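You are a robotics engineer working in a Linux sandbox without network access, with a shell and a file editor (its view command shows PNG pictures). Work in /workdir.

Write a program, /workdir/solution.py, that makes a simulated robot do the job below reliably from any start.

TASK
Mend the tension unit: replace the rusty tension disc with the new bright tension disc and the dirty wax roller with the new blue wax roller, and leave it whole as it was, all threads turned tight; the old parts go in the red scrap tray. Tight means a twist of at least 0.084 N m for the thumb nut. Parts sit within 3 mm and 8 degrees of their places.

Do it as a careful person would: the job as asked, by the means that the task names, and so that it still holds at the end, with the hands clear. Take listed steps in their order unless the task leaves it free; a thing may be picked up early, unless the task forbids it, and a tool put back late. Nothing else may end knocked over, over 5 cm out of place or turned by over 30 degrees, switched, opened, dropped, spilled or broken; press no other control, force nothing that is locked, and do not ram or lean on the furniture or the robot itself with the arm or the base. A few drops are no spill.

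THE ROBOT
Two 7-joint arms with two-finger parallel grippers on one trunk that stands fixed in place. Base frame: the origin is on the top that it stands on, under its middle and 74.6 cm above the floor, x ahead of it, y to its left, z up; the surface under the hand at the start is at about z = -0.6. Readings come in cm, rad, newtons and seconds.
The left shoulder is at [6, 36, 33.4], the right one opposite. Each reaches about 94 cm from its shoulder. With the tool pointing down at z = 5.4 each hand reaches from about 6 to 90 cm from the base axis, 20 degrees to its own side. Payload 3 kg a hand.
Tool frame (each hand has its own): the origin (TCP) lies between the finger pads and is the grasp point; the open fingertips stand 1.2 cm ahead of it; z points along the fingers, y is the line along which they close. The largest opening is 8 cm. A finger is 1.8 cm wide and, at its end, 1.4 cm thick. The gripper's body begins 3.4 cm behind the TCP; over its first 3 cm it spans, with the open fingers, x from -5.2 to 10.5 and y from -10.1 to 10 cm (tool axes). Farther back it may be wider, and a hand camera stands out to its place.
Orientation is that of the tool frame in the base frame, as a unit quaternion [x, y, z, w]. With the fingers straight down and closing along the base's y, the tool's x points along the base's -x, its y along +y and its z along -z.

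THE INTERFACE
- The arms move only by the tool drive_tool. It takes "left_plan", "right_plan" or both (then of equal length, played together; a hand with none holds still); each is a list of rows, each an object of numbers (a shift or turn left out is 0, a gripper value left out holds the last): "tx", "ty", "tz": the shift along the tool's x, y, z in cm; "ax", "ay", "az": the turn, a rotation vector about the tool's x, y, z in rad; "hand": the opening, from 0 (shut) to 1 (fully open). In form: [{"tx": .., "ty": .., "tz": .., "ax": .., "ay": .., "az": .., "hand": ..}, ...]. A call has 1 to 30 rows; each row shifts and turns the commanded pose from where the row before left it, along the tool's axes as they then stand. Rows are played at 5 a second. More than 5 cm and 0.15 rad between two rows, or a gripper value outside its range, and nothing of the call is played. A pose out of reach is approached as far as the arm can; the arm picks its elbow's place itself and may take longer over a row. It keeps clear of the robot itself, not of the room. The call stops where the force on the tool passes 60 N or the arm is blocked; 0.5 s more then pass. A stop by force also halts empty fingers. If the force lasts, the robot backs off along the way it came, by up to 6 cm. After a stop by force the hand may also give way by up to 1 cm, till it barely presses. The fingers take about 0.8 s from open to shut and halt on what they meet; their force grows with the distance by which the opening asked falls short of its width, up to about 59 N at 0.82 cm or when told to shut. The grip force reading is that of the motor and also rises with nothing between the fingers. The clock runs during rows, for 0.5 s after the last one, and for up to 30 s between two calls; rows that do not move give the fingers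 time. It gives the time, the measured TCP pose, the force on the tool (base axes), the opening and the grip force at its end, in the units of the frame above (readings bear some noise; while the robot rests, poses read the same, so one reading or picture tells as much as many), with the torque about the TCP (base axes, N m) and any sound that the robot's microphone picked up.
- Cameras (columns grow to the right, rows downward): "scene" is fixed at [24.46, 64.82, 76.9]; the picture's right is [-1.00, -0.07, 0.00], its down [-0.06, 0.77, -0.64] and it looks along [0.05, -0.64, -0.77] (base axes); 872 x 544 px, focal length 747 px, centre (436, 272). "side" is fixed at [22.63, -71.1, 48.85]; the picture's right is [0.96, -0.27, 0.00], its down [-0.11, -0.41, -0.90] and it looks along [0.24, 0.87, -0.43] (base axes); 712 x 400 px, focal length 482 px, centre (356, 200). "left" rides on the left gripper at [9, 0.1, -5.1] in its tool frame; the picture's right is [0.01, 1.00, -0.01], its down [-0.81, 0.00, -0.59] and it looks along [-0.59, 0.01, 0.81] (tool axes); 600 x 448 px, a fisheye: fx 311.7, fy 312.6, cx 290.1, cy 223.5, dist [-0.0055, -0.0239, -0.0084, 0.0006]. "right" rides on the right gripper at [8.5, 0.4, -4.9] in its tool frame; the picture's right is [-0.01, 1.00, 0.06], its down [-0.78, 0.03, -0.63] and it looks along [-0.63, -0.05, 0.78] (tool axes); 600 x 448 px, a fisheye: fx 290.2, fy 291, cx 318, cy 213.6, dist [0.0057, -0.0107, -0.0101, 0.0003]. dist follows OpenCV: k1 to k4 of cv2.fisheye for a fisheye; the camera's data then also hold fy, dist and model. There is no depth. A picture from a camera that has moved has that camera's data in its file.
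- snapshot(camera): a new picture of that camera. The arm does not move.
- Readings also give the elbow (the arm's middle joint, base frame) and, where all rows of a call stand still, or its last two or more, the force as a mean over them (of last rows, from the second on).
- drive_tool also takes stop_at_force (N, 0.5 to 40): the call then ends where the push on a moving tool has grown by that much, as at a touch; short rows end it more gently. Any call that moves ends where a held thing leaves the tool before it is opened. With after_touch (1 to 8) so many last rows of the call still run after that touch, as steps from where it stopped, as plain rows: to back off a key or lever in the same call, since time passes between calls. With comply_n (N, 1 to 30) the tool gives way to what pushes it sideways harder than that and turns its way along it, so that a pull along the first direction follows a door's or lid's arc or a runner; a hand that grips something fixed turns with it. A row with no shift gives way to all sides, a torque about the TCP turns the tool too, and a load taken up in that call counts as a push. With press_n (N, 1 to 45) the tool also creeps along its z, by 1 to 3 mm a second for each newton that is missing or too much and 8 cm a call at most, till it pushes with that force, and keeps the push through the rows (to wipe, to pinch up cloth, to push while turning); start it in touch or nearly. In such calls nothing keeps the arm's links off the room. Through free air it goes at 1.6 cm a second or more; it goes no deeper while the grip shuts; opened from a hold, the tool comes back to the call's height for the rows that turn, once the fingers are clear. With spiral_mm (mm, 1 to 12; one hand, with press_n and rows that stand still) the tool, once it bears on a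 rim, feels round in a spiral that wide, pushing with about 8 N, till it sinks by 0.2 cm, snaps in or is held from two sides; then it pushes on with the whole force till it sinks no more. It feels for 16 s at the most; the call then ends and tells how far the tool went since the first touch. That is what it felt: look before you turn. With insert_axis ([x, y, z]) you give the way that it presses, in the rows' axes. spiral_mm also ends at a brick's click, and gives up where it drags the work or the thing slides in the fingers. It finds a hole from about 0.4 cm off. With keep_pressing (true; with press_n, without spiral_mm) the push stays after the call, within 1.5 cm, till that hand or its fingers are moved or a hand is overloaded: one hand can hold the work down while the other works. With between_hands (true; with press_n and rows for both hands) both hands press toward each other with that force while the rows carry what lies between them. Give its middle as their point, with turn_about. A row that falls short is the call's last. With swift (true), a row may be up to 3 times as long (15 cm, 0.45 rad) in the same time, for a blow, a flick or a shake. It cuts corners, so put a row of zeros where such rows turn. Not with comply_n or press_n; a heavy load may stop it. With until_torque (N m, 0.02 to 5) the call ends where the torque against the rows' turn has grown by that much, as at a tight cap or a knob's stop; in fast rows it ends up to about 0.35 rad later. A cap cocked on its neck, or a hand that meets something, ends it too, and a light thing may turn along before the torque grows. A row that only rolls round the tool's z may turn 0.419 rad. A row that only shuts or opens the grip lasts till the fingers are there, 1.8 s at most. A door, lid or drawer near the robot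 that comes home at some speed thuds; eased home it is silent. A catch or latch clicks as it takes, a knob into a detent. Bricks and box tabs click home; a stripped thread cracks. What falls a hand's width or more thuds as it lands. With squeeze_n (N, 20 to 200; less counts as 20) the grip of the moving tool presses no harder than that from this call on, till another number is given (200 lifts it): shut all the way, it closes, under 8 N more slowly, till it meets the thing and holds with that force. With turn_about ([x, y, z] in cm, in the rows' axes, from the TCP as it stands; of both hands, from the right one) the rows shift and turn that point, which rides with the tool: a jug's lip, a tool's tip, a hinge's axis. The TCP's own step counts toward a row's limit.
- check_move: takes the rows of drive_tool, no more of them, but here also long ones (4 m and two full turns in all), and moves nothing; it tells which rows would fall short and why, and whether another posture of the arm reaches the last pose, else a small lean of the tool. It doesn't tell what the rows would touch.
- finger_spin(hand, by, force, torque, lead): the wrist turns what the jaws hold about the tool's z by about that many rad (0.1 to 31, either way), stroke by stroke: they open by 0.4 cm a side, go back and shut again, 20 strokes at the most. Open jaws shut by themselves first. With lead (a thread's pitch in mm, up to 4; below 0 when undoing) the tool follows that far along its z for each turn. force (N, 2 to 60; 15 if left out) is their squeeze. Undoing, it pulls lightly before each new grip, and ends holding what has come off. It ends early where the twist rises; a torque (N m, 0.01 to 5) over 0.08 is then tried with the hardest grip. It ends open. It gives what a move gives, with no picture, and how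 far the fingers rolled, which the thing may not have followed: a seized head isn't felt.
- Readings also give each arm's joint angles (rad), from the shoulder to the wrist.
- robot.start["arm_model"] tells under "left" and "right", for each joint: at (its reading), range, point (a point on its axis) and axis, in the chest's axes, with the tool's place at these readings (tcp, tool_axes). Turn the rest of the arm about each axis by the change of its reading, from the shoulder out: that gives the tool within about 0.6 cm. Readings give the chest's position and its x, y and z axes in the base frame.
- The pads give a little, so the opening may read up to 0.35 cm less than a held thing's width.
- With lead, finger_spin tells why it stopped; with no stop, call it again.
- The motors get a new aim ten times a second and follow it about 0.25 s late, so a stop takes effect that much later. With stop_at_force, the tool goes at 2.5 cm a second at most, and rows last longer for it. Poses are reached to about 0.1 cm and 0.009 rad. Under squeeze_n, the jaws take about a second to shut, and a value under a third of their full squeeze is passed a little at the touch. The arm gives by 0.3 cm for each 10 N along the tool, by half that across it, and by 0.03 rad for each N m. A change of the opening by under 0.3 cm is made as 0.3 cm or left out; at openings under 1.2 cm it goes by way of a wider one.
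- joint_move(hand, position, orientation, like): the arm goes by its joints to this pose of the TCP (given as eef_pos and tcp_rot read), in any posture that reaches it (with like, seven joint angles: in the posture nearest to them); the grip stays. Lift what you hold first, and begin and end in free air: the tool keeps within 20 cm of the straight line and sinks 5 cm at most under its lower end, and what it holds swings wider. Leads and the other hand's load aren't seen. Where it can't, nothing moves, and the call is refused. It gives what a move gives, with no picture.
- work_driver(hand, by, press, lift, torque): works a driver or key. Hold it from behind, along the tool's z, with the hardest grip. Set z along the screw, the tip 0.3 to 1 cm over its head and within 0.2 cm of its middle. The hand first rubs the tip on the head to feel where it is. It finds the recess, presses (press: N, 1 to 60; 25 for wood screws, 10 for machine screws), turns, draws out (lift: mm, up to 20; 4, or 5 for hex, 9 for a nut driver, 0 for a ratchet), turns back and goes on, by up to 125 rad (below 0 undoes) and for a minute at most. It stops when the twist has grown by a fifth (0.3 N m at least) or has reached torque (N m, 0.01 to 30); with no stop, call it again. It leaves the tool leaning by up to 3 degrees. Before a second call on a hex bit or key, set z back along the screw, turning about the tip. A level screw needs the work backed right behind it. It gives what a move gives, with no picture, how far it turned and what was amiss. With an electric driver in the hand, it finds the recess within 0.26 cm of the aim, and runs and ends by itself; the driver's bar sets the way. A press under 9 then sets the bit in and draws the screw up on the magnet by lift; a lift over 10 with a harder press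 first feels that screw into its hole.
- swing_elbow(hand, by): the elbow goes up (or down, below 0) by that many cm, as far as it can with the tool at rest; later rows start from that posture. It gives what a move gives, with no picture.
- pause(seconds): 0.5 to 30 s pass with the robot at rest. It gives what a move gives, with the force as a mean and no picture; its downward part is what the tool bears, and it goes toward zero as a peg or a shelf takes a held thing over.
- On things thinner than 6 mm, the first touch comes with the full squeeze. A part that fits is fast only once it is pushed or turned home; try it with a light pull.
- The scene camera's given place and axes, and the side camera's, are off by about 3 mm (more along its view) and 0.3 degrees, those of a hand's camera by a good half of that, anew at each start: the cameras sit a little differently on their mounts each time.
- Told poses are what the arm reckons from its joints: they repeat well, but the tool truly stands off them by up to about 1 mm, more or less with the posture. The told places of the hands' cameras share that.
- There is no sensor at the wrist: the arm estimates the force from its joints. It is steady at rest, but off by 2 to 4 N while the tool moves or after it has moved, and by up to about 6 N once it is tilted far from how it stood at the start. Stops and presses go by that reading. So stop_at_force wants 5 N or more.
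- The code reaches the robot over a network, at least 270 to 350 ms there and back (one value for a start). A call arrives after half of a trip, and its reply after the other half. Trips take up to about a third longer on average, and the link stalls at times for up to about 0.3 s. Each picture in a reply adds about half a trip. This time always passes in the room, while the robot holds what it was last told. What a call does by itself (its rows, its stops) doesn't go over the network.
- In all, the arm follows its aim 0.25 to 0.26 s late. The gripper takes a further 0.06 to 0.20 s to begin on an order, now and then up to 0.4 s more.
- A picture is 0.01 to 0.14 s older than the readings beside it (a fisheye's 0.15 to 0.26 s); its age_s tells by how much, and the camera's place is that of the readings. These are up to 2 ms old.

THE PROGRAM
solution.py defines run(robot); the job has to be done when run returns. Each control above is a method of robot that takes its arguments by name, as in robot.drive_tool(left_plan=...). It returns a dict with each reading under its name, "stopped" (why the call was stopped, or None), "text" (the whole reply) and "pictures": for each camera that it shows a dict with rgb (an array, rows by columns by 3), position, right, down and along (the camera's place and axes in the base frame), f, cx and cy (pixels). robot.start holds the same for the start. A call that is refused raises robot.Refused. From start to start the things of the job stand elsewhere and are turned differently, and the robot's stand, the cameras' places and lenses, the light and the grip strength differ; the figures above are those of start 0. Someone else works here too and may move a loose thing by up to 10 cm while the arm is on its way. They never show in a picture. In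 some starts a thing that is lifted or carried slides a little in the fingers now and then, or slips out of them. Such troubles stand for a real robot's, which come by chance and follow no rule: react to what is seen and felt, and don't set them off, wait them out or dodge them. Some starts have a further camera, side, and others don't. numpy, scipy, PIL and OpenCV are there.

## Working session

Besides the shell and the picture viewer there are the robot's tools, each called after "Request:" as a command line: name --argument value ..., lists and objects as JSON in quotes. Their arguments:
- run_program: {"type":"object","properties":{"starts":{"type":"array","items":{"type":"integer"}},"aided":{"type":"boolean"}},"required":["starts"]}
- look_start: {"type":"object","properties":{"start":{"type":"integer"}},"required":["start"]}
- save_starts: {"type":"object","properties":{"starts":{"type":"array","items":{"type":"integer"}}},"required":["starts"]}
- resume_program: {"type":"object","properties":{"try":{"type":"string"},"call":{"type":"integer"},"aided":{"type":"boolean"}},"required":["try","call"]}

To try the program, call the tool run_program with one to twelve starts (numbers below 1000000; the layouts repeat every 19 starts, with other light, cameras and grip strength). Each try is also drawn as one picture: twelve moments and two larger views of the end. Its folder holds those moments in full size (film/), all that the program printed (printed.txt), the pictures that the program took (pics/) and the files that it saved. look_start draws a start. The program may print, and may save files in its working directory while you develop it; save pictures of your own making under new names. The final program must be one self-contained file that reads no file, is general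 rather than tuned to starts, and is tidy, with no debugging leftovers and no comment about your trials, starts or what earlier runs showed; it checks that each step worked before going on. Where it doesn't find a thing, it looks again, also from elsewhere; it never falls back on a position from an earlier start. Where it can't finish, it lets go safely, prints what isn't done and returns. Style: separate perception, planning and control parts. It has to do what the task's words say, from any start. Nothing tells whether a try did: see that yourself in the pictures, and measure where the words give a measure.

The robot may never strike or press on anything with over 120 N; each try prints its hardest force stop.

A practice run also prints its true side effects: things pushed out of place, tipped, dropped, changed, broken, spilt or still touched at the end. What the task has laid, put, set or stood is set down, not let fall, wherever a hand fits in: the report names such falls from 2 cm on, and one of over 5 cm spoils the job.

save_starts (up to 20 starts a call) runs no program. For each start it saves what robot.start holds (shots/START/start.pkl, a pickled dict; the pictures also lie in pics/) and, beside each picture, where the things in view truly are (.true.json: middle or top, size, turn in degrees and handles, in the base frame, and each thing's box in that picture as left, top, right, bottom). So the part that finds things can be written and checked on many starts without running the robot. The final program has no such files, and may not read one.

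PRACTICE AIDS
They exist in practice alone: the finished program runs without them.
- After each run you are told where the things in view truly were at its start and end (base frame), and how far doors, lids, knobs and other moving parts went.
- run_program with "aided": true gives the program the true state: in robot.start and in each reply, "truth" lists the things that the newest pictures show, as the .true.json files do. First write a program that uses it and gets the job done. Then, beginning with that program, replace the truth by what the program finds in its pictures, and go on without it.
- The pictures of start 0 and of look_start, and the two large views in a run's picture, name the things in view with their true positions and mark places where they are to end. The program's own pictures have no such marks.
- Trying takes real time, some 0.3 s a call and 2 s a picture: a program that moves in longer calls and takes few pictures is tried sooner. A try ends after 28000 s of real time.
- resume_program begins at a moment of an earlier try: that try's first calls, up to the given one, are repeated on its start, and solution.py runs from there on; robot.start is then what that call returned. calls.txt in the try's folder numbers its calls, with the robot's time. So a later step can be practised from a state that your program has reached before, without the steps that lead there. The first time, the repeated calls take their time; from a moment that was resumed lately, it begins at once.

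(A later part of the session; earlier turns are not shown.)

Request:
run_program --starts '[0,1,2,3,4,5,6,7,8,9]' --aided true

```text
start 0: the program ran to its end; ended at 118 s after 66 calls; force stops 0; side effects: none; picture: runs/010_start0/film.png
truly, at the start (base frame, cm): bed disc middle [25.2, 17.2, 4.0], turned -84.0 degrees; bright tension disc middle [30.7, 27.4, -0.1], turned 121.0 degrees; tension weight middle [25.2, 17.2, 5.5], turned -84.0 degrees; blue wax roller middle [19.0, 12.2, 0.2], turned -160.0 degrees; thumb nut middle [25.2, 17.2, 7.6], turned -84.0 degrees; retaining cap middle [26.2, 7.6, 6.2], turned -84.0 degrees; rusty tension disc middle [25.2, 17.2, 4.8], turned -84.0 degrees; dirty wax roller middle [26.2, 7.6, 4.4], turned -84.0 degrees; scrap top [30.8, -14.3, -0.2], turned -67.0 degrees; leaflet middle [57.1, 2.9, 12.0], turned -78.0 degrees
truly, at the end (base frame, cm): bed disc middle [25.2, 17.2, 4.0], turned -84.0 degrees; bright tension disc middle [30.7, 27.4, -0.1], turned 121.0 degrees; tension weight middle [25.2, 17.2, 5.5], turned -84.0 degrees; blue wax roller middle [19.0, 12.2, 0.2], turned -160.0 degrees; thumb nut middle [25.2, 17.2, 7.6], turned -84.0 degrees; retaining cap middle [26.2, 7.6, 6.2], turned -84.0 degrees; rusty tension disc middle [25.2, 17.2, 4.8], turned -84.0 degrees; dirty wax roller middle [26.2, 7.6, 4.4], turned -84.0 degrees; scrap top [30.8, -14.3, -0.2], turned -67.0 degrees
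.07, -0.06] w 8.0 g 0.1 stop None {}
# 43 move->[25.2 17.2 16.6] t 76.0 p [25.29, 17.19, 16.62] q [0.0, 1.0, -0.003, -0.002] F [1.1, 2.0, -0.5] T [-0.24, -0.09, -0.09] w 8.0 g 0.1 stop None {}
# 44 move->[36. 15. 25.] t 77.9 p [36.03, 14.98, 25.0] q [-0.001, 1.0, -0.003, -0.002] F [0.4, 2.3, 0.6] T [-0.5, 0.13, 0.03] w 8.0 g 0.1 stop None {}
# 45 move->[ 36. -45.  35.] t 82.1 p [36.0, -44.94, 35.03] q [-0.002, 1.0, 0.0, 0.0] F [1.9, 1.8, 1.6] T [-0.16, 0.32, -0.03] w 8.0 g 0.0 stop None {}
# 46 move->[38. 46. 28.] t 84.8 p [37.89, 46.08, 27.93] q [-0.001, 0.975, -0.001, -0.222] F [0.0, -1.0, 0.2] T [0.09, 0.11, 0.05] w 8.0 g 0.0 stop None {}
# 47 snap left
# 48 move->[38. 20. 28.] t 87.7 p [37.89, 20.08, 28.03] q [-0.001, 0.975, 0.0, -0.222] F [0.1, -0.3, -0.1] T [0.09, 0.05, -0.05] w 8.0 g 0.0 stop None {}
# 49 snap left
# 50 move->[30.2  7.6 14.2] t 90.6 p [30.17, 7.74, 14.18] q [-0.001, 1.0, 0.0, -0.002] F [0.1, 0.2, -0.2] T [-0.05, -0.01, 0.01] w 8.0 g 0.1 stop None {}
# 51 snap left
# 52 move->[26.2  7.6  9.2] t 92.5 p [26.15, 7.67, 9.14] q [-0.001, 1.0, -0.001, -0.002] F [-1.4, 0.0, -0.1] T [-0.01, -0.2, -0.02] w 8.0 g 0.0 stop None {}
# 53 snap left
# 54 move->[26.2  7.6 11.2] t 94.3 p [26.17, 7.69, 11.15] q [-0.001, 1.0, -0.001, -0.002] F [0.9, -0.5, 0.8] T [0.01, -0.04, -0.03] w 8.0 g 0.0 stop None {}
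# 55 move->[25.2 17.2 10.6] t 96.4 p [25.18, 17.31, 10.55] q [-0.001, 1.0, -0.001, -0.002] F [0.5, -0.8, 0.2] T [0.04, 0.02, 0.08] w 8.0 g 0.1 stop None {}
# 56 snap left
# 57 move->[25.2 17.2 10.6] t 100.7 p [25.13, 17.29, 10.54] q [0.784, 0.621, -0.001, -0.001] F [0.6, 0.5, 0.9] T [-0.08, 0.08, 0.06] w 8.0 g 0.0 stop None {}
# 58 snap left
# 59 move->[25.2 17.2 10.6] t 106.3 p [25.14, 17.32, 10.54] q [-0.392, 0.92, -0.001, -0.002] F [-1.3, -0.1, -0.6] T [0.0, -0.21, 0.13] w 8.0 g 0.1 stop None {}
# 60 snap left
# 61 move->[25.2 17.2 10.6] t 109.9 p [25.16, 17.29, 10.58] q [0.25, 0.968, -0.002, 0.0] F [-0.7, -2.0, 0.2] T [0.24, -0.19, -0.02] w 8.0 g 0.0 stop None {}
# 62 snap left
# 63 move->[29.2 17.2 15.6] t 112.4 p [29.17, 17.31, 15.62] q [0.001, 1.0, -0.002, 0.001] F [0.4, -0.5, -1.2] T [0.09, 0.06, -0.03] w 8.0 g 0.1 stop None {}
# 64 snap left
# 65 move->[36. 15. 25.] t 114.5 p [36.06, 15.11, 24.99] q [0.001, 1.0, -0.002, 0.0] F [0.3, -1.3, -0.1] T [0.08, -0.01, 0.14] w 8.0 g 0.1 stop None {}
# 66 move->[36. 56. 35.] t 117.9 p [35.99, 56.15, 34.92] q [0.002, 1.0, -0.002, 0.001] F [0.0, -1.4, -0.2] T [0.1, -0.11, 0.07] w 8.0 g 0.1 stop None {}

start 1: the program ran to its end; ended at 116 s after 66 calls; force stops 0; side effects: none; picture: runs/010_start1/film.png
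truly, at the start (base frame, cm): bed disc middle [38.3, 23.3, 4.6], turned -91.0 degrees; bright tension disc middle [43.5, 51.9, 1.6], turned 39.0 degrees; tension weight middle [38.3, 23.3, 6.1], turned -91.0 degrees; blue wax roller middle [49.0, 31.4, 0.7], turned -109.0 degrees; thumb nut middle [38.3, 23.3, 8.3], turned -91.0 degrees; retaining cap middle [38.2, 13.6, 6.8], turned -91.0 degrees; rusty tension disc middle [38.3, 23.3, 5.4], turned -91.0 degrees; dirty wax roller middle [38.2, 13.6, 5.0], turned -91.0 degrees; scrap top [40.8, -10.7, 0.4], turned -84.0 degrees; leaflet middle [67.7, 27.4, 14.2], turned -84.0 degrees; red scrap tray middle [40.8, -10.7, 1.5], turned -84.0 degrees
truly, at the end (base frame, cm): bed disc middle [38.3, 23.3, 4.6], turned -91.0 degrees; bright tension disc middle [43.5, 51.9, 1.6], turned 39.0 degrees; tension weight middle [38.3, 23.3, 6.1], turned -91.0 degrees; blue wax roller middle [49.0, 31.4, 0.7], turned -109.0 degrees; thumb nut middle [38.3, 23.3, 8.3], turned -91.0 degrees; retaining cap middle [38.2, 13.6, 6.8], turned -91.0 degrees; rusty tension disc middle [38.3, 23.3, 5.4], turned -91.0 degrees; dirty wax roller middle [38.2, 13.6, 5.0], turned -91.0 degrees; scrap top [40.8, -10.7, 0.4], turned -84.0 degrees
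[0.0, 1.5, -2.6] T [-0.2, -0.13, -0.01] w 8.01 g 0.0 stop None {}
# 42 snap left
# 43 move->[42.3 23.3 16.3] t 71.8 p [42.34, 23.24, 16.28] q [0.001, 1.0, -0.002, 0.001] F [1.0, 2.1, -0.6] T [-0.36, 0.12, -0.01] w 8.01 g 0.1 stop None {}
# 44 snap left
# 45 move->[46.37 51.01 16.  ] t 75.0 p [46.35, 51.03, 15.98] q [0.147, 0.989, 0.0, 0.0] F [-0.2, 1.7, -0.7] T [-0.31, -0.17, 0.07] w 8.01 g 0.0 stop None {}
# 46 move->[46.37 51.01  9.6 ] t 78.6 p [46.37, 50.97, 9.57] q [0.151, 0.989, 0.0, 0.0] F [-0.4, 2.3, 0.2] T [-0.14, -0.01, 0.03] w 8.01 g 0.1 stop None {}
# 47 snap left
# 48 move->[43.5 51.9  9.6] t 80.3 p [43.53, 51.91, 9.61] q [0.151, 0.989, 0.0, 0.001] F [0.9, 2.3, -0.2] T [-0.19, 0.05, 0.02] w 8.01 g 0.1 stop None {}
# 49 move->[43.5 51.9  5.1] t 83.1 p [43.53, 51.85, 5.02] q [0.151, 0.989, 0.0, 0.0] F [-0.7, 1.9, -2.4] T [-0.21, -0.3, 0.09] w 8.01 g 0.2 stop None {}
# 50 snap left
# 52 move->[43.5 51.9 16. ] t 86.6 p [43.51, 51.93, 16.09] q [0.147, 0.989, 0.0, 0.001] F [-0.3, 2.4, -0.9] T [-0.28, 0.0, -0.04] w 8.01 g 0.0 stop None {}
# 54 move->[38.3 23.3 17.3] t 90.6 p [38.21, 23.29, 17.28] q [0.002, 1.0, 0.0, 0.001] F [0.8, 3.0, -1.3] T [-0.38, -0.04, 0.1] w 8.01 g 0.1 stop None {}
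# 55 move->[48.03 28.56 16.  ] t 94.6 p [47.95, 28.5, 15.84] q [0.815, 0.58, 0.0, -0.001] F [-1.8, 1.7, -0.6] T [-0.23, -0.34, 0.08] w 8.01 g 0.1 stop None {}
# 56 move->[48.03 28.56  8.7 ] t 98.6 p [47.94, 28.5, 8.56] q [0.814, 0.581, 0.0, -0.001] F [0.3, 2.9, -0.8] T [-0.27, 0.03, 0.07] w 8.01 g 0.0 stop None {}
# 57 snap left
# 58 move->[49.  31.4  8.7] t 100.4 p [48.98, 31.42, 8.53] q [0.814, 0.581, 0.0, -0.001] F [-1.0, 1.2, -0.9] T [-0.16, -0.27, 0.09] w 8.01 g 0.2 stop None {}
# 59 move->[49.  31.4  6.7] t 102.2 p [48.94, 31.39, 6.58] q [0.814, 0.581, 0.0, -0.001] F [-0.5, 1.9, -1.5] T [-0.21, -0.04, 0.06] w 8.01 g 0.1 stop None {}
# 60 snap left
# 62 move->[49.  31.4 16. ] t 105.7 p [48.97, 31.4, 15.99] q [0.814, 0.581, 0.0, -0.001] F [-0.9, 1.1, -1.8] T [-0.1, -0.16, -0.06] w 8.01 g 0.0 stop None {}
# 64 move->[38.3 23.3 17.3] t 111.0 p [38.3, 23.29, 17.31] q [0.001, 1.0, -0.002, 0.002] F [0.4, 2.2, -0.2] T [-0.31, 0.02, 0.02] w 8.01 g 0.2 stop None {}
# 65 move->[36. 15. 25.] t 112.6 p [35.96, 15.02, 25.15] q [0.001, 1.0, -0.001, 0.003] F [1.5, 2.0, -1.9] T [-0.23, 0.13, 0.06] w 8.01 g 0.0 stop None {}
# 66 move->[36. 56. 35.] t 115.8 p [35.99, 56.06, 34.99] q [0.001, 1.0, -0.002, 0.002] F [-0.1, 1.8, -1.5] T [-0.18, -0.04, -0.02] w 8.01 g 0.1 stop None {}

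start 2: the program ran to its end; ended at 110 s after 66 calls; force stops 0; side effects: none; picture: runs/010_start2/film.png
truly, at the start (base frame, cm): bed disc middle [34.4, 9.9, 4.5], turned -92.0 degrees; bright tension disc middle [50.8, 34.9, 0.4], turned 107.0 degrees; tension weight middle [34.4, 9.9, 6.1], turned -92.0 degrees; blue wax roller middle [28.0, 5.6, 0.7], turned -132.0 degrees; thumb nut middle [34.4, 9.9, 8.2], turned -92.0 degrees; retaining cap middle [34.1, 0.0, 6.8], turned -92.0 degrees; rusty tension disc middle [34.4, 9.9, 5.4], turned -92.0 degrees; dirty wax roller middle [34.1, 0.0, 5.0], turned -92.0 degrees; scrap top [32.8, -24.7, 0.2], turned -86.0 degrees; leaflet middle [60.0, -8.3, 14.1], turned -84.0 degrees; red scrap tray middle [32.8, -24.7, 1.3], turned -86.0 degrees
truly, at the end (base frame, cm): bed disc middle [34.4, 9.9, 4.5], turned -92.0 degrees; bright tension disc middle [50.8, 34.9, 0.4], turned 107.0 degrees; tension weight middle [34.4, 9.9, 6.1], turned -92.0 degrees; blue wax roller middle [28.0, 5.6, 0.7], turned -132.0 degrees; thumb nut middle [34.4, 9.9, 8.2], turned -92.0 degrees; retaining cap middle [34.1, 0.0, 6.8], turned -92.0 degrees; rusty tension disc middle [34.4, 9.9, 5.4], turned -92.0 degrees; dirty wax roller middle [34.1, 0.0, 5.0], turned -92.0 degrees; scrap top [32.8, -24.7, 0.2], turned -86.0 degrees; red scrap tray middle [32.8, -24.7, 1.3], turned -86.0 degrees
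0.09, 0.04] w 8.0 g 0.1 stop None {}
# 41 snap left
# 42 move->[34.1  0.   9.8] t 67.2 p [34.09, 0.05, 9.84] q [-0.002, 1.0, 0.0, -0.001] F [-1.9, 0.2, 0.7] T [-0.02, -0.26, 0.04] w 8.0 g 0.0 stop None {}
# 43 snap left
# 44 move->[34.1  0.  11.8] t 68.9 p [34.14, 0.08, 11.76] q [-0.002, 1.0, 0.0, -0.001] F [-1.7, 0.9, 0.6] T [-0.07, -0.23, -0.05] w 8.0 g 0.1 stop None {}
# 45 move->[34.4  9.9 11.2] t 70.5 p [34.44, 9.97, 11.21] q [-0.002, 1.0, 0.0, -0.001] F [-0.6, 0.5, 1.4] T [-0.04, -0.15, -0.05] w 8.0 g 0.1 stop None {}
# 46 snap left
# 47 move->[34.4  9.9 11.2] t 74.7 p [34.46, 9.92, 11.2] q [0.784, 0.621, 0.0, -0.002] F [-0.6, -0.2, -0.8] T [0.02, -0.04, 0.02] w 8.0 g 0.1 stop None {}
# 48 snap left
# 49 move->[34.4  9.9 11.2] t 80.2 p [34.44, 9.96, 11.2] q [-0.389, 0.921, 0.0, 0.001] F [-1.9, 2.0, 0.4] T [-0.34, -0.23, 0.0] w 8.0 g 0.2 stop None {}
# 50 snap left
# 51 move->[34.4  9.9 11.2] t 83.6 p [34.47, 9.96, 11.22] q [0.249, 0.969, -0.001, -0.001] F [-0.6, 1.2, -0.1] T [-0.17, -0.06, -0.03] w 8.0 g 0.0 stop None {}
# 52 snap left
# 53 move->[38.4  9.9 16.2] t 85.9 p [38.48, 9.95, 16.19] q [0.001, 1.0, -0.002, 0.0] F [-3.3, 0.9, 0.5] T [-0.13, -0.34, -0.07] w 8.0 g 0.0 stop None {}
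# 54 snap left
# 55 move->[53.67 34.01 16.  ] t 89.0 p [53.72, 34.08, 16.01] q [0.149, 0.989, -0.001, -0.001] F [-1.1, 0.3, 1.3] T [-0.12, -0.15, 0.05] w 8.0 g 0.2 stop None {}
# 56 move->[53.67 34.01  8.4 ] t 93.0 p [53.75, 34.08, 8.47] q [0.149, 0.989, -0.001, -0.001] F [-0.6, 1.2, 1.6] T [-0.1, -0.08, 0.02] w 8.0 g 0.1 stop None {}
# 57 snap left
# 58 move->[50.8 34.9  8.4] t 94.7 p [50.81, 34.98, 8.41] q [0.148, 0.989, -0.001, 0.0] F [-1.0, 0.6, 0.1] T [-0.04, -0.13, 0.12] w 8.0 g 0.1 stop None {}
# 59 move->[50.8 34.9  3.9] t 97.6 p [50.84, 35.0, 3.93] q [0.149, 0.989, -0.001, 0.0] F [-1.1, 0.9, 0.7] T [-0.16, -0.12, 0.1] w 8.0 g 0.0 stop None {}
# 60 snap left
# 62 move->[50.8 34.9 16. ] t 101.2 p [50.81, 34.86, 16.0] q [0.149, 0.989, -0.001, 0.0] F [-1.4, 1.7, 0.6] T [-0.21, -0.07, 0.06] w 8.0 g 0.0 stop None {}
# 64 move->[34.4  9.9 17.2] t 105.1 p [34.34, 9.97, 17.12] q [0.002, 1.0, 0.002, 0.003] F [-0.8, 1.2, -0.1] T [-0.12, -0.02, 0.06] w 8.0 g 0.0 stop None {}
# 65 move->[36. 15. 25.] t 106.7 p [35.97, 15.0, 24.9] q [0.002, 1.0, 0.001, 0.002] F [0.3, 1.8, 0.3] T [-0.22, 0.02, 0.0] w 8.0 g 0.1 stop None {}
# 66 move->[36. 56. 35.] t 109.9 p [36.05, 56.0, 35.03] q [0.002, 1.0, 0.001, 0.002] F [-0.6, 0.2, -1.1] T [-0.08, -0.11, 0.06] w 8.0 g 0.0 stop None {}

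start 3: the program ran to its end; ended at 111 s after 66 calls; force stops 0; side effects: none; picture: runs/010_start3/film.png
truly, at the start (base frame, cm): bed disc middle [36.0, 13.1, 4.1], turned -91.0 degrees; bright tension disc middle [17.5, 26.6, 0.2], turned -59.0 degrees; tension weight middle [36.0, 13.1, 5.6], turned -91.0 degrees; blue wax roller middle [46.5, 8.3, 0.5], turned -151.0 degrees; thumb nut middle [36.0, 13.1, 7.6], turned -91.0 degrees; retaining cap middle [35.8, 3.9, 6.3], turned -91.0 degrees; rusty tension disc middle [36.0, 13.1, 4.9], turned -91.0 degrees; dirty wax roller middle [35.8, 3.9, 4.6], turned -91.0 degrees; scrap top [36.4, -20.0, 0.2], turned -79.0 degrees; leaflet middle [63.4, 1.4, 12.7], turned -91.0 degrees; red scrap tray middle [36.4, -20.0, 1.4], turned -79.0 degrees
truly, at the end (base frame, cm): bed disc middle [36.0, 13.1, 4.1], turned -91.0 degrees; bright tension disc middle [17.5, 26.6, 0.2], turned -59.0 degrees; tension weight middle [36.0, 13.1, 5.6], turned -91.0 degrees; blue wax roller middle [48.4, 13.6, 0.5], turned -152.0 degrees; thumb nut middle [36.0, 13.1, 7.6], turned -91.0 degrees; retaining cap middle [35.8, 3.9, 6.3], turned -91.0 degrees; rusty tension disc middle [36.0, 13.1, 4.9], turned -91.0 degrees; dirty wax roller middle [35.8, 3.9, 4.6], turned -91.0 degrees; scrap top [36.4, -20.0, 0.2], turned -79.0 degrees; red scrap tray middle [36.4, -20.0, 1.4], turned -79.0 degrees
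[-0.09, 0.15, 0.1] w 8.0 g 0.1 stop None {}
# 43 move->[36.  13.1 16.6] t 70.8 p [36.02, 13.17, 16.65] q [0.001, 1.0, 0.003, 0.003] F [1.3, -0.6, -0.9] T [0.23, 0.18, 0.02] w 8.0 g 0.1 stop None {}
# 44 move->[36. 15. 25.] t 72.5 p [36.0, 14.98, 25.05] q [0.001, 1.0, 0.003, 0.002] F [1.8, 0.2, -0.7] T [-0.01, 0.28, 0.06] w 8.0 g 0.1 stop None {}
# 45 move->[ 36. -45.  35.] t 76.7 p [35.68, -45.07, 34.52] q [0.001, 1.0, 0.004, 0.003] F [1.2, 0.1, 1.1] T [0.12, 0.16, -0.11] w 8.0 g 0.0 stop None {}
# 46 move->[38. 46. 28.] t 78.6 p [37.96, 45.96, 28.1] q [0.002, 0.974, 0.001, -0.225] F [-1.3, 0.8, 0.9] T [-0.02, -0.28, -0.06] w 8.0 g 0.0 stop None {}
# 47 snap left
# 48 move->[38. 20. 28.] t 81.6 p [37.94, 19.95, 28.11] q [0.001, 0.974, 0.0, -0.225] F [-1.5, -0.1, 1.0] T [-0.02, -0.29, -0.17] w 8.0 g 0.0 stop None {}
# 49 snap left
# 50 move->[39.8  3.9 14.3] t 84.4 p [39.71, 3.94, 14.48] q [-0.001, 1.0, -0.001, -0.003] F [-0.4, 1.4, 0.3] T [-0.08, -0.3, -0.13] w 8.0 g 0.1 stop None {}
# 51 snap left
# 52 move->[35.8  3.9  9.3] t 86.3 p [35.67, 3.93, 9.45] q [-0.001, 1.0, -0.002, -0.003] F [-1.7, 0.8, 2.2] T [0.08, -0.27, 0.03] w 8.0 g 0.1 stop None {}
# 53 snap left
# 54 move->[35.8  3.9 11.3] t 88.1 p [35.7, 3.95, 11.44] q [-0.002, 1.0, -0.002, -0.003] F [-0.5, 0.5, 0.9] T [0.0, -0.14, -0.15] w 8.0 g 0.0 stop None {}
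# 55 move->[36.  13.1 10.6] t 89.7 p [35.93, 13.1, 10.78] q [0.0, 1.0, -0.001, 0.001] F [-0.7, -0.4, 0.5] T [0.22, -0.27, -0.11] w 8.0 g 0.1 stop None {}
# 56 snap left
# 57 move->[36.  13.1 10.6] t 94.1 p [35.95, 13.08, 10.74] q [0.783, 0.622, -0.001, -0.001] F [-0.3, 0.6, 1.0] T [-0.07, -0.17, -0.04] w 8.0 g 0.1 stop None {}
# 58 snap left
# 59 move->[36.  13.1 10.6] t 99.6 p [35.93, 13.11, 10.74] q [-0.389, 0.921, -0.002, -0.001] F [-0.9, 0.4, 0.5] T [0.09, -0.25, -0.1] w 8.0 g 0.1 stop None {}
# 60 snap left
# 61 move->[36.  13.1 10.6] t 103.2 p [35.94, 13.08, 10.77] q [0.249, 0.969, 0.0, 0.0] F [-1.4, -0.4, 0.6] T [0.24, -0.06, -0.02] w 8.0 g 0.0 stop None {}
# 62 snap left
# 63 move->[40.  13.1 15.6] t 105.5 p [39.89, 13.19, 15.74] q [0.001, 1.0, 0.0, 0.001] F [-0.7, 0.5, 1.4] T [0.11, -0.41, 0.0] w 8.0 g 0.2 stop None {}
# 64 snap left
# 65 move->[36. 15. 25.] t 107.7 p [35.93, 15.08, 25.11] q [0.002, 1.0, -0.001, 0.002] F [0.4, 0.0, -0.8] T [0.14, -0.16, -0.07] w 8.0 g 0.0 stop None {}
# 66 move->[36. 56. 35.] t 110.9 p [35.96, 56.07, 35.09] q [0.002, 1.0, 0.0, 0.001] F [-0.6, 0.2, -0.6] T [-0.03, -0.1, -0.05] w 8.0 g 0.2 stop None {}

start 4: the program ran to its end; ended at 118 s after 66 calls; force stops 0; side effects: none; picture: runs/010_start4/film.png
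truly, at the start (base frame, cm): bed disc middle [36.4, 18.9, 4.0], turned -97.0 degrees; bright tension disc middle [41.6, 50.1, 1.0], turned -149.0 degrees; tension weight middle [36.4, 18.9, 5.6], turned -97.0 degrees; blue wax roller middle [42.8, 21.1, 0.1], turned 70.0 degrees; thumb nut middle [36.4, 18.9, 7.8], turned -97.0 degrees; retaining cap middle [35.3, 8.9, 6.3], turned -97.0 degrees; rusty tension disc middle [36.4, 18.9, 4.9], turned -97.0 degrees; dirty wax roller middle [35.3, 8.9, 4.5], turned -97.0 degrees; scrap top [36.3, -14.8, -0.3], turned -105.0 degrees; red scrap tray middle [36.3, -14.8, 0.9], turned -105.0 degrees; leaflet middle [60.4, 20.1, 12.5], turned -93.0 degrees
truly, at the end (base frame, cm): bed disc middle [36.4, 18.9, 4.0], turned -97.0 degrees; bright tension disc middle [41.6, 50.1, 1.0], turned -149.0 degrees; tension weight middle [36.4, 18.9, 5.6], turned -97.0 degrees; blue wax roller middle [42.8, 21.1, 0.1], turned 70.0 degrees; thumb nut middle [36.4, 18.9, 7.8], turned -77.0 degrees; retaining cap middle [35.3, 8.9, 6.3], turned -97.0 degrees; rusty tension disc middle [36.4, 18.9, 4.9], turned -97.0 degrees; dirty wax roller middle [35.3, 8.9, 4.5], turned -97.0 degrees; scrap top [36.3, -14.8, -0.3], turned -105.0 degrees
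01] F [-1.5, -0.5, 1.4] T [0.15, -0.18, 0.0] w 8.01 g 0.1 stop None {}
# 44 snap left
# 45 move->[44.47 49.21 16.  ] t 76.0 p [44.5, 49.15, 15.91] q [0.15, 0.989, 0.001, 0.001] F [-1.2, -0.7, 2.5] T [0.28, -0.33, -0.09] w 8.01 g 0.0 stop None {}
# 46 move->[44.47 49.21  9.  ] t 79.9 p [44.52, 49.22, 8.95] q [0.15, 0.989, 0.001, 0.001] F [-0.9, -1.4, 2.1] T [0.1, -0.16, -0.13] w 8.01 g 0.0 stop None {}
# 47 snap left
# 48 move->[41.6 50.1  9. ] t 81.7 p [41.7, 50.08, 8.99] q [0.15, 0.989, 0.001, 0.001] F [0.2, -1.9, 0.4] T [0.42, -0.04, -0.17] w 8.01 g 0.0 stop None {}
# 49 move->[41.6 50.1  4.5] t 84.5 p [41.71, 50.03, 4.43] q [0.15, 0.989, 0.001, 0.001] F [-0.4, -2.3, 1.5] T [0.42, -0.21, -0.07] w 8.01 g 0.1 stop None {}
# 50 snap left
# 52 move->[41.6 50.1 16. ] t 88.0 p [41.5, 50.16, 16.04] q [0.15, 0.989, 0.001, 0.001] F [0.2, -1.2, 0.9] T [0.28, -0.05, -0.03] w 8.01 g 0.1 stop None {}
# 54 move->[36.4 18.9 16.8] t 92.0 p [36.47, 18.9, 16.9] q [0.0, 1.0, 0.0, -0.002] F [-1.0, -0.7, 1.7] T [-0.03, -0.19, -0.07] w 8.01 g 0.0 stop None {}
# 55 move->[41.83 18.26 16.  ] t 96.0 p [41.92, 18.24, 16.13] q [0.814, 0.581, -0.002, 0.0] F [-1.8, -0.3, 2.0] T [-0.05, -0.3, -0.03] w 8.01 g 0.0 stop None {}
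# 56 move->[41.83 18.26  8.1 ] t 99.9 p [41.91, 18.26, 9.58] q [0.814, 0.581, -0.003, -0.001] F [0.4, -2.0, 2.3] T [0.57, -0.23, -0.02] w 8.01 g 0.2 stop stopped in row 2 (left hand): the force on the tool changed by as much as was asked; the commanded pose now lies on the row's line, as far along as the tool got {}
# 57 snap left
# 58 move->[42.8 21.1  8.1] t 101.7 p [42.8, 21.05, 8.05] q [0.813, 0.583, -0.001, 0.001] F [-2.1, -2.5, 1.8] T [0.35, -0.49, 0.08] w 8.01 g 0.0 stop None {}
# 59 move->[42.8 21.1  6.1] t 103.5 p [42.76, 21.11, 6.03] q [0.813, 0.582, 0.0, 0.001] F [-2.4, -0.4, 3.4] T [0.15, -0.47, 0.05] w 8.01 g 0.1 stop None {}
# 60 snap left
# 62 move->[42.8 21.1 16. ] t 107.1 p [42.76, 21.04, 16.0] q [0.813, 0.582, 0.0, 0.001] F [-0.2, -2.0, 1.6] T [0.27, -0.24, -0.01] w 8.01 g 0.0 stop None {}
# 64 move->[36.4 18.9 16.8] t 112.5 p [36.44, 18.89, 16.77] q [0.001, 1.0, 0.003, 0.001] F [1.5, -1.5, 2.8] T [0.15, 0.1, -0.11] w 8.01 g 0.1 stop None {}
# 65 move->[36. 15. 25.] t 114.3 p [35.98, 14.95, 25.01] q [0.002, 1.0, 0.003, 0.001] F [-0.5, -1.3, 1.7] T [0.01, -0.06, -0.09] w 8.01 g 0.1 stop None {}
# 66 move->[36. 56. 35.] t 117.5 p [36.04, 55.92, 34.99] q [0.002, 1.0, 0.002, 0.001] F [-0.4, -2.2, 1.9] T [0.17, -0.15, 0.02] w 8.01 g 0.1 stop None {}

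start 5: the program ran to its end; ended at 114 s after 66 calls; force stops 0; side effects: none; picture: runs/010_start5/film.png
truly, at the start (base frame, cm): bed disc middle [34.9, 16.1, 3.6], turned -89.0 degrees; bright tension disc middle [33.6, 31.0, 0.4], turned 47.0 degrees; tension weight middle [34.9, 16.1, 5.2], turned -89.0 degrees; blue wax roller middle [46.3, 40.3, -0.2], turned 166.0 degrees; thumb nut middle [34.9, 16.1, 7.3], turned -89.0 degrees; retaining cap middle [35.1, 6.4, 5.9], turned -89.0 degrees; rusty tension disc middle [34.9, 16.1, 4.5], turned -89.0 degrees; dirty wax roller middle [35.1, 6.4, 4.1], turned -89.0 degrees; scrap top [38.2, -19.4, -0.5], turned -76.0 degrees; leaflet middle [61.7, 4.7, 13.3], turned -77.0 degrees; red scrap tray middle [38.2, -19.4, 0.5], turned -76.0 degrees
truly, at the end (base frame, cm): bed disc middle [34.9, 16.1, 3.6], turned -89.0 degrees; bright tension disc middle [33.6, 31.0, 0.4], turned 47.0 degrees; tension weight middle [34.9, 16.1, 5.2], turned -89.0 degrees; blue wax roller middle [46.3, 40.3, -0.2], turned 166.0 degrees; thumb nut middle [34.9, 16.1, 7.3], turned -89.0 degrees; retaining cap middle [35.1, 6.4, 5.9], turned -89.0 degrees; rusty tension disc middle [34.9, 16.1, 4.5], turned -89.0 degrees; dirty wax roller middle [35.1, 6.4, 4.1], turned -89.0 degrees; scrap top [38.2, -19.4, -0.5], turned -76.0 degrees; red scrap tray middle [38.2, -19.4, 0.5], turned -76.0 degrees
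 0.969, -0.001, -0.002] F [-0.4, -1.1, 0.2] T [0.17, 0.17, -0.06] w 8.0 g 0.0 stop None {}
# 42 snap left
# 43 move->[38.9 16.1 15.3] t 70.2 p [38.91, 16.14, 15.32] q [-0.001, 1.0, 0.0, 0.0] F [-0.3, -1.8, -1.2] T [0.16, 0.19, -0.02] w 8.0 g 0.0 stop None {}
# 44 snap left
# 45 move->[36.47 30.11 16.  ] t 72.6 p [36.35, 30.13, 15.99] q [0.15, 0.989, 0.0, 0.002] F [1.1, -0.4, 0.6] T [0.09, 0.41, -0.16] w 8.0 g 0.0 stop None {}
# 46 move->[36.47 30.11  8.4 ] t 76.7 p [36.43, 30.11, 8.46] q [0.15, 0.989, 0.0, 0.002] F [0.1, -1.4, 1.0] T [0.02, 0.19, -0.08] w 8.0 g 0.0 stop None {}
# 47 snap left
# 48 move->[33.6 31.   8.4] t 81.0 p [33.5, 31.06, 8.36] q [0.149, 0.989, 0.001, 0.002] F [0.9, -1.4, -1.3] T [0.08, 0.47, 0.08] w 8.0 g 0.0 stop None {}
# 49 move->[33.6 31.   6.4] t 82.9 p [33.6, 31.03, 6.37] q [0.15, 0.989, -0.002, 0.0] F [0.4, -1.6, -0.1] T [0.12, 0.22, -0.19] w 8.0 g 0.0 stop None {}
# 50 snap left
# 52 move->[33.6 31.  16. ] t 86.4 p [33.56, 31.0, 16.0] q [0.15, 0.989, 0.002, 0.001] F [0.9, -1.3, -0.1] T [0.17, 0.23, -0.13] w 8.0 g 0.1 stop None {}
# 54 move->[34.9 16.1 16.3] t 89.6 p [34.91, 16.06, 16.33] q [0.0, 1.0, 0.002, 0.0] F [-0.4, -1.3, -0.5] T [0.13, 0.25, -0.12] w 8.0 g 0.0 stop None {}
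# 55 move->[49.17 39.41 16.  ] t 92.2 p [49.13, 39.42, 16.04] q [0.15, 0.989, -0.001, 0.001] F [-0.4, -1.0, 0.1] T [0.33, 0.17, -0.14] w 8.0 g 0.1 stop None {}
# 56 move->[49.17 39.41  7.8 ] t 96.5 p [49.11, 39.44, 7.81] q [0.149, 0.989, 0.0, 0.0] F [0.8, -0.7, 0.2] T [0.01, 0.37, -0.14] w 8.0 g 0.0 stop None {}
# 57 snap left
# 58 move->[46.3 40.3  7.8] t 98.3 p [46.27, 40.23, 7.8] q [0.15, 0.989, -0.001, 0.0] F [1.2, -0.6, -0.4] T [0.14, 0.25, -0.12] w 8.0 g 0.1 stop None {}
# 59 move->[46.3 40.3  3.3] t 101.2 p [46.29, 40.25, 3.34] q [0.15, 0.989, 0.0, 0.0] F [-0.1, -0.8, -0.5] T [0.18, 0.21, 0.03] w 8.0 g 0.0 stop None {}
# 60 snap left
# 62 move->[46.3 40.3 16. ] t 104.9 p [46.31, 40.31, 16.0] q [0.149, 0.989, -0.001, 0.001] F [-0.3, -1.6, -0.8] T [0.38, 0.07, -0.02] w 8.0 g 0.0 stop None {}
# 64 move->[34.9 16.1 16.3] t 108.7 p [34.79, 16.08, 16.27] q [0.001, 1.0, 0.003, -0.002] F [-0.1, -0.1, -0.8] T [0.04, 0.29, -0.11] w 8.0 g 0.0 stop None {}
# 65 move->[36. 15. 25.] t 110.3 p [35.98, 15.03, 25.0] q [0.001, 1.0, 0.003, -0.002] F [-1.2, -1.1, -0.3] T [0.23, -0.08, -0.1] w 8.0 g 0.0 stop None {}
# 66 move->[36. 56. 35.] t 113.6 p [36.1, 56.03, 35.08] q [0.001, 1.0, 0.003, -0.002] F [0.5, -1.3, -0.7] T [0.01, 0.3, -0.28] w 8.0 g 0.0 stop None {}

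start 6: the program ran to its end; ended at 111 s after 66 calls; force stops 0; side effects: none; picture: runs/010_start6/film.png
truly, at the start (base frame, cm): bed disc middle [40.0, 19.8, 3.6], turned -96.0 degrees; bright tension disc middle [27.7, 23.7, -0.5], turned 153.0 degrees; tension weight middle [40.0, 19.8, 5.2], turned -96.0 degrees; blue wax roller middle [47.9, 52.3, 0.9], turned -160.0 degrees; thumb nut middle [40.0, 19.8, 7.3], turned -96.0 degrees; retaining cap middle [39.0, 10.2, 5.9], turned -96.0 degrees; rusty tension disc middle [40.0, 19.8, 4.4], turned -96.0 degrees; dirty wax roller middle [39.0, 10.2, 4.1], turned -96.0 degrees; scrap top [37.3, -16.5, -0.6], turned -83.0 degrees; leaflet middle [63.3, 6.0, 12.3], turned -82.0 degrees; red scrap tray middle [37.3, -16.5, 0.5], turned -83.0 degrees
truly, at the end (base frame, cm): bed disc middle [40.0, 19.8, 3.6], turned -96.0 degrees; bright tension disc middle [27.7, 23.7, -0.5], turned 153.0 degrees; tension weight middle [40.0, 19.8, 5.2], turned -96.0 degrees; blue wax roller middle [47.9, 52.3, 0.9], turned -160.0 degrees; thumb nut middle [40.0, 19.8, 7.3], turned -96.0 degrees; retaining cap middle [39.0, 10.2, 5.9], turned -96.0 degrees; rusty tension disc middle [40.0, 19.8, 4.4], turned -96.0 degrees; dirty wax roller middle [39.0, 10.2, 4.1], turned -96.0 degrees; scrap top [37.3, -16.5, -0.6], turned -83.0 degrees
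0.11, 0.11] w 7.99 g 0.1 stop None {}
# 41 snap left
# 42 move->[39.  10.2  8.9] t 68.0 p [39.12, 10.31, 8.81] q [-0.001, 1.0, -0.001, 0.0] F [0.8, 0.3, -0.4] T [0.19, 0.24, 0.23] w 7.99 g 0.1 stop None {}
# 43 snap left
# 44 move->[39.  10.2 10.9] t 69.7 p [39.12, 10.28, 10.84] q [0.0, 1.0, -0.001, 0.0] F [0.2, 0.0, -1.1] T [0.04, 0.14, -0.1] w 7.99 g 0.0 stop None {}
# 45 move->[40.  19.8 10.3] t 71.3 p [40.13, 19.91, 10.25] q [0.0, 1.0, -0.001, 0.0] F [-0.2, -0.4, 2.0] T [0.03, -0.09, 0.15] w 7.99 g 0.1 stop None {}
# 46 snap left
# 47 move->[40.  19.8 10.3] t 75.6 p [40.14, 19.82, 10.26] q [0.784, 0.621, 0.002, 0.0] F [0.4, 1.2, -0.1] T [-0.02, 0.11, 0.15] w 7.99 g 0.0 stop None {}
# 48 snap left
# 49 move->[40.  19.8 10.3] t 81.1 p [40.13, 19.85, 10.29] q [-0.39, 0.921, 0.001, 0.004] F [-0.6, 0.0, 2.1] T [-0.04, 0.02, -0.04] w 7.99 g 0.0 stop None {}
# 50 snap left
# 51 move->[40.  19.8 10.3] t 84.6 p [40.14, 19.84, 10.31] q [0.249, 0.969, -0.002, 0.0] F [-1.9, -1.2, -0.6] T [0.09, -0.34, 0.05] w 7.99 g 0.1 stop None {}
# 52 snap left
# 53 move->[44.  19.8 15.3] t 87.0 p [44.1, 19.91, 15.3] q [-0.002, 1.0, -0.002, 0.003] F [-2.5, -0.2, 0.7] T [0.09, -0.22, -0.03] w 7.99 g 0.0 stop None {}
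# 54 snap left
# 55 move->[50.77 51.41 16.  ] t 90.4 p [50.78, 51.52, 15.98] q [0.15, 0.989, 0.0, 0.003] F [0.1, -0.5, 0.2] T [0.13, -0.07, 0.13] w 7.99 g 0.1 stop None {}
# 56 move->[50.77 51.41  8.9 ] t 94.3 p [50.85, 51.53, 8.94] q [0.15, 0.989, 0.0, 0.003] F [-1.5, 1.0, 0.1] T [-0.05, -0.12, 0.0] w 7.99 g 0.1 stop None {}
# 57 snap left
# 58 move->[47.9 52.3  8.9] t 96.0 p [48.02, 52.38, 8.94] q [0.15, 0.989, -0.001, 0.003] F [0.1, 1.5, -0.2] T [-0.11, 0.04, 0.03] w 7.99 g 0.1 stop None {}
# 59 move->[47.9 52.3  4.4] t 98.8 p [47.98, 52.43, 4.39] q [0.15, 0.989, 0.0, 0.003] F [-1.2, -1.8, -0.2] T [0.24, -0.03, 0.16] w 7.99 g 0.2 stop None {}
# 60 snap left
# 62 move->[47.9 52.3 16. ] t 102.2 p [47.9, 52.23, 16.01] q [0.149, 0.989, 0.0, 0.0] F [-1.2, -1.5, -0.2] T [0.13, -0.07, 0.06] w 7.99 g 0.1 stop None {}
# 64 move->[40.  19.8 16.3] t 106.3 p [40.1, 19.74, 16.37] q [-0.001, 1.0, 0.002, -0.003] F [-1.0, 0.7, 0.5] T [0.12, 0.04, -0.01] w 7.99 g 0.0 stop None {}
# 65 move->[36. 15. 25.] t 107.9 p [36.11, 14.98, 25.06] q [-0.001, 1.0, 0.002, -0.002] F [0.0, -0.4, -1.0] T [0.22, 0.07, 0.11] w 7.99 g 0.1 stop None {}
# 66 move->[36. 56. 35.] t 111.2 p [36.06, 55.92, 35.18] q [-0.001, 1.0, 0.0, -0.002] F [1.2, 0.3, 0.3] T [0.0, 0.12, -0.01] w 7.99 g 0.1 stop None {}

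start 7: the program ran to its end; ended at 114 s after 66 calls; force stops 0; side effects: none; picture: runs/010_start7/film.png
truly, at the start (base frame, cm): bed disc middle [34.4, 17.4, 4.5], turned -95.0 degrees; bright tension disc middle [24.4, 18.5, 0.3], turned 12.0 degrees; tension weight middle [34.4, 17.4, 6.1], turned -95.0 degrees; blue wax roller middle [32.2, 48.9, 1.2], turned -89.0 degrees; thumb nut middle [34.4, 17.4, 8.3], turned -95.0 degrees; retaining cap middle [33.5, 7.5, 6.8], turned -95.0 degrees; rusty tension disc middle [34.4, 17.4, 5.4], turned -95.0 degrees; dirty wax roller middle [33.5, 7.5, 5.0], turned -95.0 degrees; scrap top [33.0, -18.8, 0.2], turned -114.0 degrees; leaflet middle [58.0, 3.5, 12.7], turned -101.0 degrees; red scrap tray middle [33.0, -18.8, 1.4], turned -114.0 degrees
truly, at the end (base frame, cm): bed disc middle [34.4, 17.4, 4.5], turned -95.0 degrees; bright tension disc middle [24.4, 18.5, 0.3], turned 12.0 degrees; tension weight middle [34.4, 17.4, 6.1], turned -95.0 degrees; blue wax roller middle [32.2, 48.9, 1.2], turned -89.0 degrees; thumb nut middle [34.4, 17.4, 8.3], turned -95.0 degrees; retaining cap middle [33.5, 7.5, 6.8], turned -95.0 degrees; rusty tension disc middle [34.4, 17.4, 5.4], turned -95.0 degrees; dirty wax roller middle [33.5, 7.5, 5.0], turned -95.0 degrees; scrap top [33.0, -18.8, 0.2], turned -114.0 degrees; red scrap tray middle [33.0, -18.8, 1.4], turned -114.0 degrees
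01 g 0.1 stop None {}
# 41 snap left
# 42 move->[33.5  7.5  9.8] t 68.2 p [33.43, 7.61, 9.8] q [0.001, 1.0, -0.001, 0.0] F [1.9, 1.2, 1.6] T [-0.18, 0.01, 0.04] w 8.01 g 0.0 stop None {}
# 43 snap left
# 44 move->[33.5  7.5 11.8] t 69.8 p [33.49, 7.58, 11.78] q [0.001, 1.0, -0.001, 0.0] F [0.2, -0.3, 0.9] T [-0.22, -0.12, 0.0] w 8.01 g 0.1 stop None {}
# 45 move->[34.4 17.4 11.3] t 71.5 p [34.3, 17.45, 11.26] q [0.002, 1.0, -0.001, 0.0] F [1.5, -0.9, 0.8] T [-0.17, -0.04, -0.12] w 8.01 g 0.0 stop None {}
# 46 snap left
# 47 move->[34.4 17.4 11.3] t 75.7 p [34.35, 17.46, 11.22] q [0.785, 0.62, 0.001, 0.0] F [0.6, -0.6, 1.3] T [-0.23, -0.17, -0.06] w 8.01 g 0.0 stop None {}
# 48 snap left
# 49 move->[34.4 17.4 11.3] t 81.2 p [34.34, 17.43, 11.26] q [-0.388, 0.922, 0.001, 0.0] F [1.0, 0.0, 1.4] T [-0.3, -0.07, 0.01] w 8.01 g 0.0 stop None {}
# 50 snap left
# 51 move->[34.4 17.4 11.3] t 84.7 p [34.31, 17.47, 11.29] q [0.249, 0.969, 0.001, 0.002] F [0.8, -1.7, 0.5] T [-0.16, -0.12, -0.04] w 8.01 g 0.0 stop None {}
# 52 snap left
# 53 move->[38.4 17.4 16.3] t 87.0 p [38.41, 17.5, 16.26] q [-0.002, 1.0, 0.001, 0.003] F [0.0, -0.4, 1.8] T [-0.33, -0.35, 0.04] w 8.01 g 0.1 stop None {}
# 54 snap left
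# 55 move->[35.07 48.01 16.  ] t 90.1 p [35.05, 48.13, 15.94] q [0.15, 0.989, -0.003, 0.001] F [0.7, -1.3, 1.5] T [0.05, -0.09, -0.14] w 8.01 g 0.0 stop None {}
# 56 move->[35.07 48.01  9.2 ] t 93.8 p [35.03, 48.07, 9.18] q [0.15, 0.989, -0.002, 0.001] F [-1.0, -0.4, 2.3] T [-0.24, -0.2, -0.08] w 8.01 g 0.0 stop None {}
# 57 snap left
# 58 move->[32.2 48.9  9.2] t 98.2 p [32.16, 48.99, 9.14] q [0.149, 0.989, 0.0, 0.001] F [0.3, 0.6, 0.2] T [-0.29, -0.25, 0.13] w 8.01 g 0.0 stop None {}
# 59 move->[32.2 48.9  4.7] t 101.0 p [32.26, 49.01, 4.71] q [0.149, 0.989, 0.001, 0.001] F [0.0, -0.8, 1.9] T [-0.35, -0.08, 0.07] w 8.01 g 0.1 stop None {}
# 60 snap left
# 62 move->[32.2 48.9 16. ] t 104.6 p [32.15, 48.87, 15.95] q [0.149, 0.989, 0.0, 0.0] F [-0.1, -0.1, 1.7] T [-0.13, -0.11, -0.13] w 8.01 g 0.0 stop None {}
# 64 move->[34.4 17.4 17.3] t 108.5 p [34.34, 17.36, 17.37] q [0.004, 1.0, -0.001, 0.001] F [0.7, -0.5, 1.8] T [-0.41, 0.08, 0.07] w 8.01 g 0.1 stop None {}
# 65 move->[36. 15. 25.] t 110.1 p [35.89, 15.03, 25.15] q [0.004, 1.0, -0.001, 0.001] F [-0.1, -0.7, 0.9] T [-0.13, 0.08, -0.35] w 8.01 g 0.1 stop None {}
# 66 move->[36. 56. 35.] t 113.4 p [35.99, 56.08, 35.03] q [0.004, 1.0, -0.002, 0.001] F [0.0, -1.2, 1.1] T [0.03, -0.13, -0.11] w 8.01 g 0.2 stop None {}

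start 8: the program ran to its end; ended at 107 s after 66 calls; force stops 0; side effects: none; picture: runs/010_start8/film.png
truly, at the start (base frame, cm): bed disc middle [36.6, 15.6, 4.4], turned -88.0 degrees; bright tension disc middle [22.8, 29.9, 0.2], turned -154.0 degrees; tension weight middle [36.6, 15.6, 6.0], turned -88.0 degrees; blue wax roller middle [47.1, 41.2, 0.5], turned 92.0 degrees; thumb nut middle [36.6, 15.6, 8.1], turned -88.0 degrees; retaining cap middle [37.0, 5.7, 6.7], turned -88.0 degrees; rusty tension disc middle [36.6, 15.6, 5.2], turned -88.0 degrees; dirty wax roller middle [37.0, 5.7, 4.8], turned -88.0 degrees; scrap top [38.1, -17.7, 0.0], turned -95.0 degrees; leaflet middle [63.7, 8.6, 14.0], turned -73.0 degrees; red scrap tray middle [38.1, -17.7, 1.1], turned -95.0 degrees
truly, at the end (base frame, cm): bed disc middle [36.6, 15.6, 4.4], turned -88.0 degrees; bright tension disc middle [22.8, 29.9, 0.2], turned -154.0 degrees; tension weight middle [36.6, 15.6, 6.0], turned -88.0 degrees; blue wax roller middle [47.1, 41.2, 0.5], turned 92.0 degrees; thumb nut middle [36.6, 15.6, 8.1], turned -88.0 degrees; retaining cap middle [37.0, 5.7, 6.7], turned -88.0 degrees; rusty tension disc middle [36.6, 15.6, 5.2], turned -88.0 degrees; dirty wax roller middle [37.0, 5.7, 4.8], turned -88.0 degrees; scrap top [38.1, -17.7, 0.0], turned -95.0 degrees; red scrap tray middle [38.1, -17.7, 1.1], turned -95.0 degrees
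stop None {}
# 41 snap left
# 42 move->[37.   5.7  9.7] t 65.3 p [36.98, 5.68, 9.9] q [-0.001, 1.0, -0.002, -0.001] F [-0.5, -0.5, 1.9] T [0.18, -0.07, -0.02] w 7.99 g 0.1 stop None {}
# 43 snap left
# 44 move->[37.   5.7 11.7] t 67.0 p [37.0, 5.63, 11.89] q [-0.002, 1.0, -0.002, -0.001] F [-1.7, 0.6, -0.5] T [0.01, -0.09, -0.11] w 7.99 g 0.1 stop None {}
# 45 move->[36.6 15.6 11.1] t 68.5 p [36.6, 15.6, 11.25] q [-0.002, 1.0, -0.002, -0.001] F [1.1, -0.3, 0.9] T [-0.02, 0.16, -0.08] w 7.99 g 0.0 stop None {}
# 46 snap left
# 47 move->[36.6 15.6 11.1] t 72.9 p [36.63, 15.55, 11.29] q [0.784, 0.621, 0.0, 0.0] F [-0.8, -0.3, 1.4] T [0.08, -0.12, -0.24] w 7.99 g 0.1 stop None {}
# 48 snap left
# 49 move->[36.6 15.6 11.1] t 78.3 p [36.63, 15.59, 11.25] q [-0.39, 0.921, -0.001, -0.003] F [-1.3, 1.6, 0.2] T [-0.14, -0.13, 0.03] w 7.99 g 0.0 stop None {}
# 50 snap left
# 51 move->[36.6 15.6 11.1] t 81.8 p [36.61, 15.53, 11.18] q [0.25, 0.968, -0.003, 0.0] F [1.0, 1.4, 1.4] T [-0.14, 0.14, -0.07] w 7.99 g 0.0 stop None {}
# 52 snap left
# 53 move->[40.6 15.6 16.1] t 84.0 p [40.66, 15.58, 16.31] q [0.0, 1.0, -0.004, -0.001] F [0.4, 1.8, -0.2] T [-0.35, 0.07, -0.16] w 7.99 g 0.0 stop None {}
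# 54 snap left
# 55 move->[49.97 40.31 16.  ] t 86.9 p [50.03, 40.38, 16.06] q [0.15, 0.989, -0.003, 0.0] F [-0.3, -0.7, 1.0] T [0.01, -0.05, -0.03] w 7.99 g 0.1 stop None {}
# 56 move->[49.97 40.31  8.5 ] t 90.9 p [50.02, 40.23, 8.58] q [0.15, 0.989, -0.003, 0.001] F [0.5, 1.0, 2.8] T [-0.14, 0.03, 0.0] w 7.99 g 0.0 stop None {}
# 57 snap left
# 58 move->[47.1 41.2  8.5] t 92.6 p [47.15, 41.17, 8.57] q [0.15, 0.989, -0.002, 0.001] F [1.9, -0.1, 0.6] T [0.15, 0.28, -0.06] w 7.99 g 0.1 stop None {}
# 59 move->[47.1 41.2  4. ] t 95.4 p [47.11, 41.11, 4.12] q [0.15, 0.989, -0.003, 0.001] F [0.7, 1.1, 1.6] T [-0.1, 0.09, -0.02] w 7.99 g 0.0 stop None {}
# 60 snap left
# 62 move->[47.1 41.2 16. ] t 98.7 p [47.08, 41.19, 15.98] q [0.15, 0.989, 0.001, -0.002] F [-0.1, 0.3, -1.2] T [0.05, -0.01, -0.14] w 7.99 g 0.1 stop None {}
# 64 move->[36.6 15.6 17.1] t 102.5 p [36.54, 15.59, 17.06] q [0.001, 1.0, 0.0, 0.004] F [-0.3, 2.4, -0.2] T [-0.24, 0.09, -0.17] w 7.99 g 0.1 stop None {}
# 65 move->[36. 15. 25.] t 103.9 p [35.99, 15.0, 24.93] q [0.001, 1.0, -0.001, 0.004] F [-0.7, 0.3, -1.7] T [0.04, -0.12, -0.12] w 7.99 g 0.0 stop None {}
# 66 move->[36. 56. 35.] t 107.1 p [35.92, 56.04, 34.89] q [0.002, 1.0, -0.001, 0.003] F [-1.0, -0.5, 0.5] T [0.08, -0.06, -0.07] w 7.99 g 0.0 stop None {}

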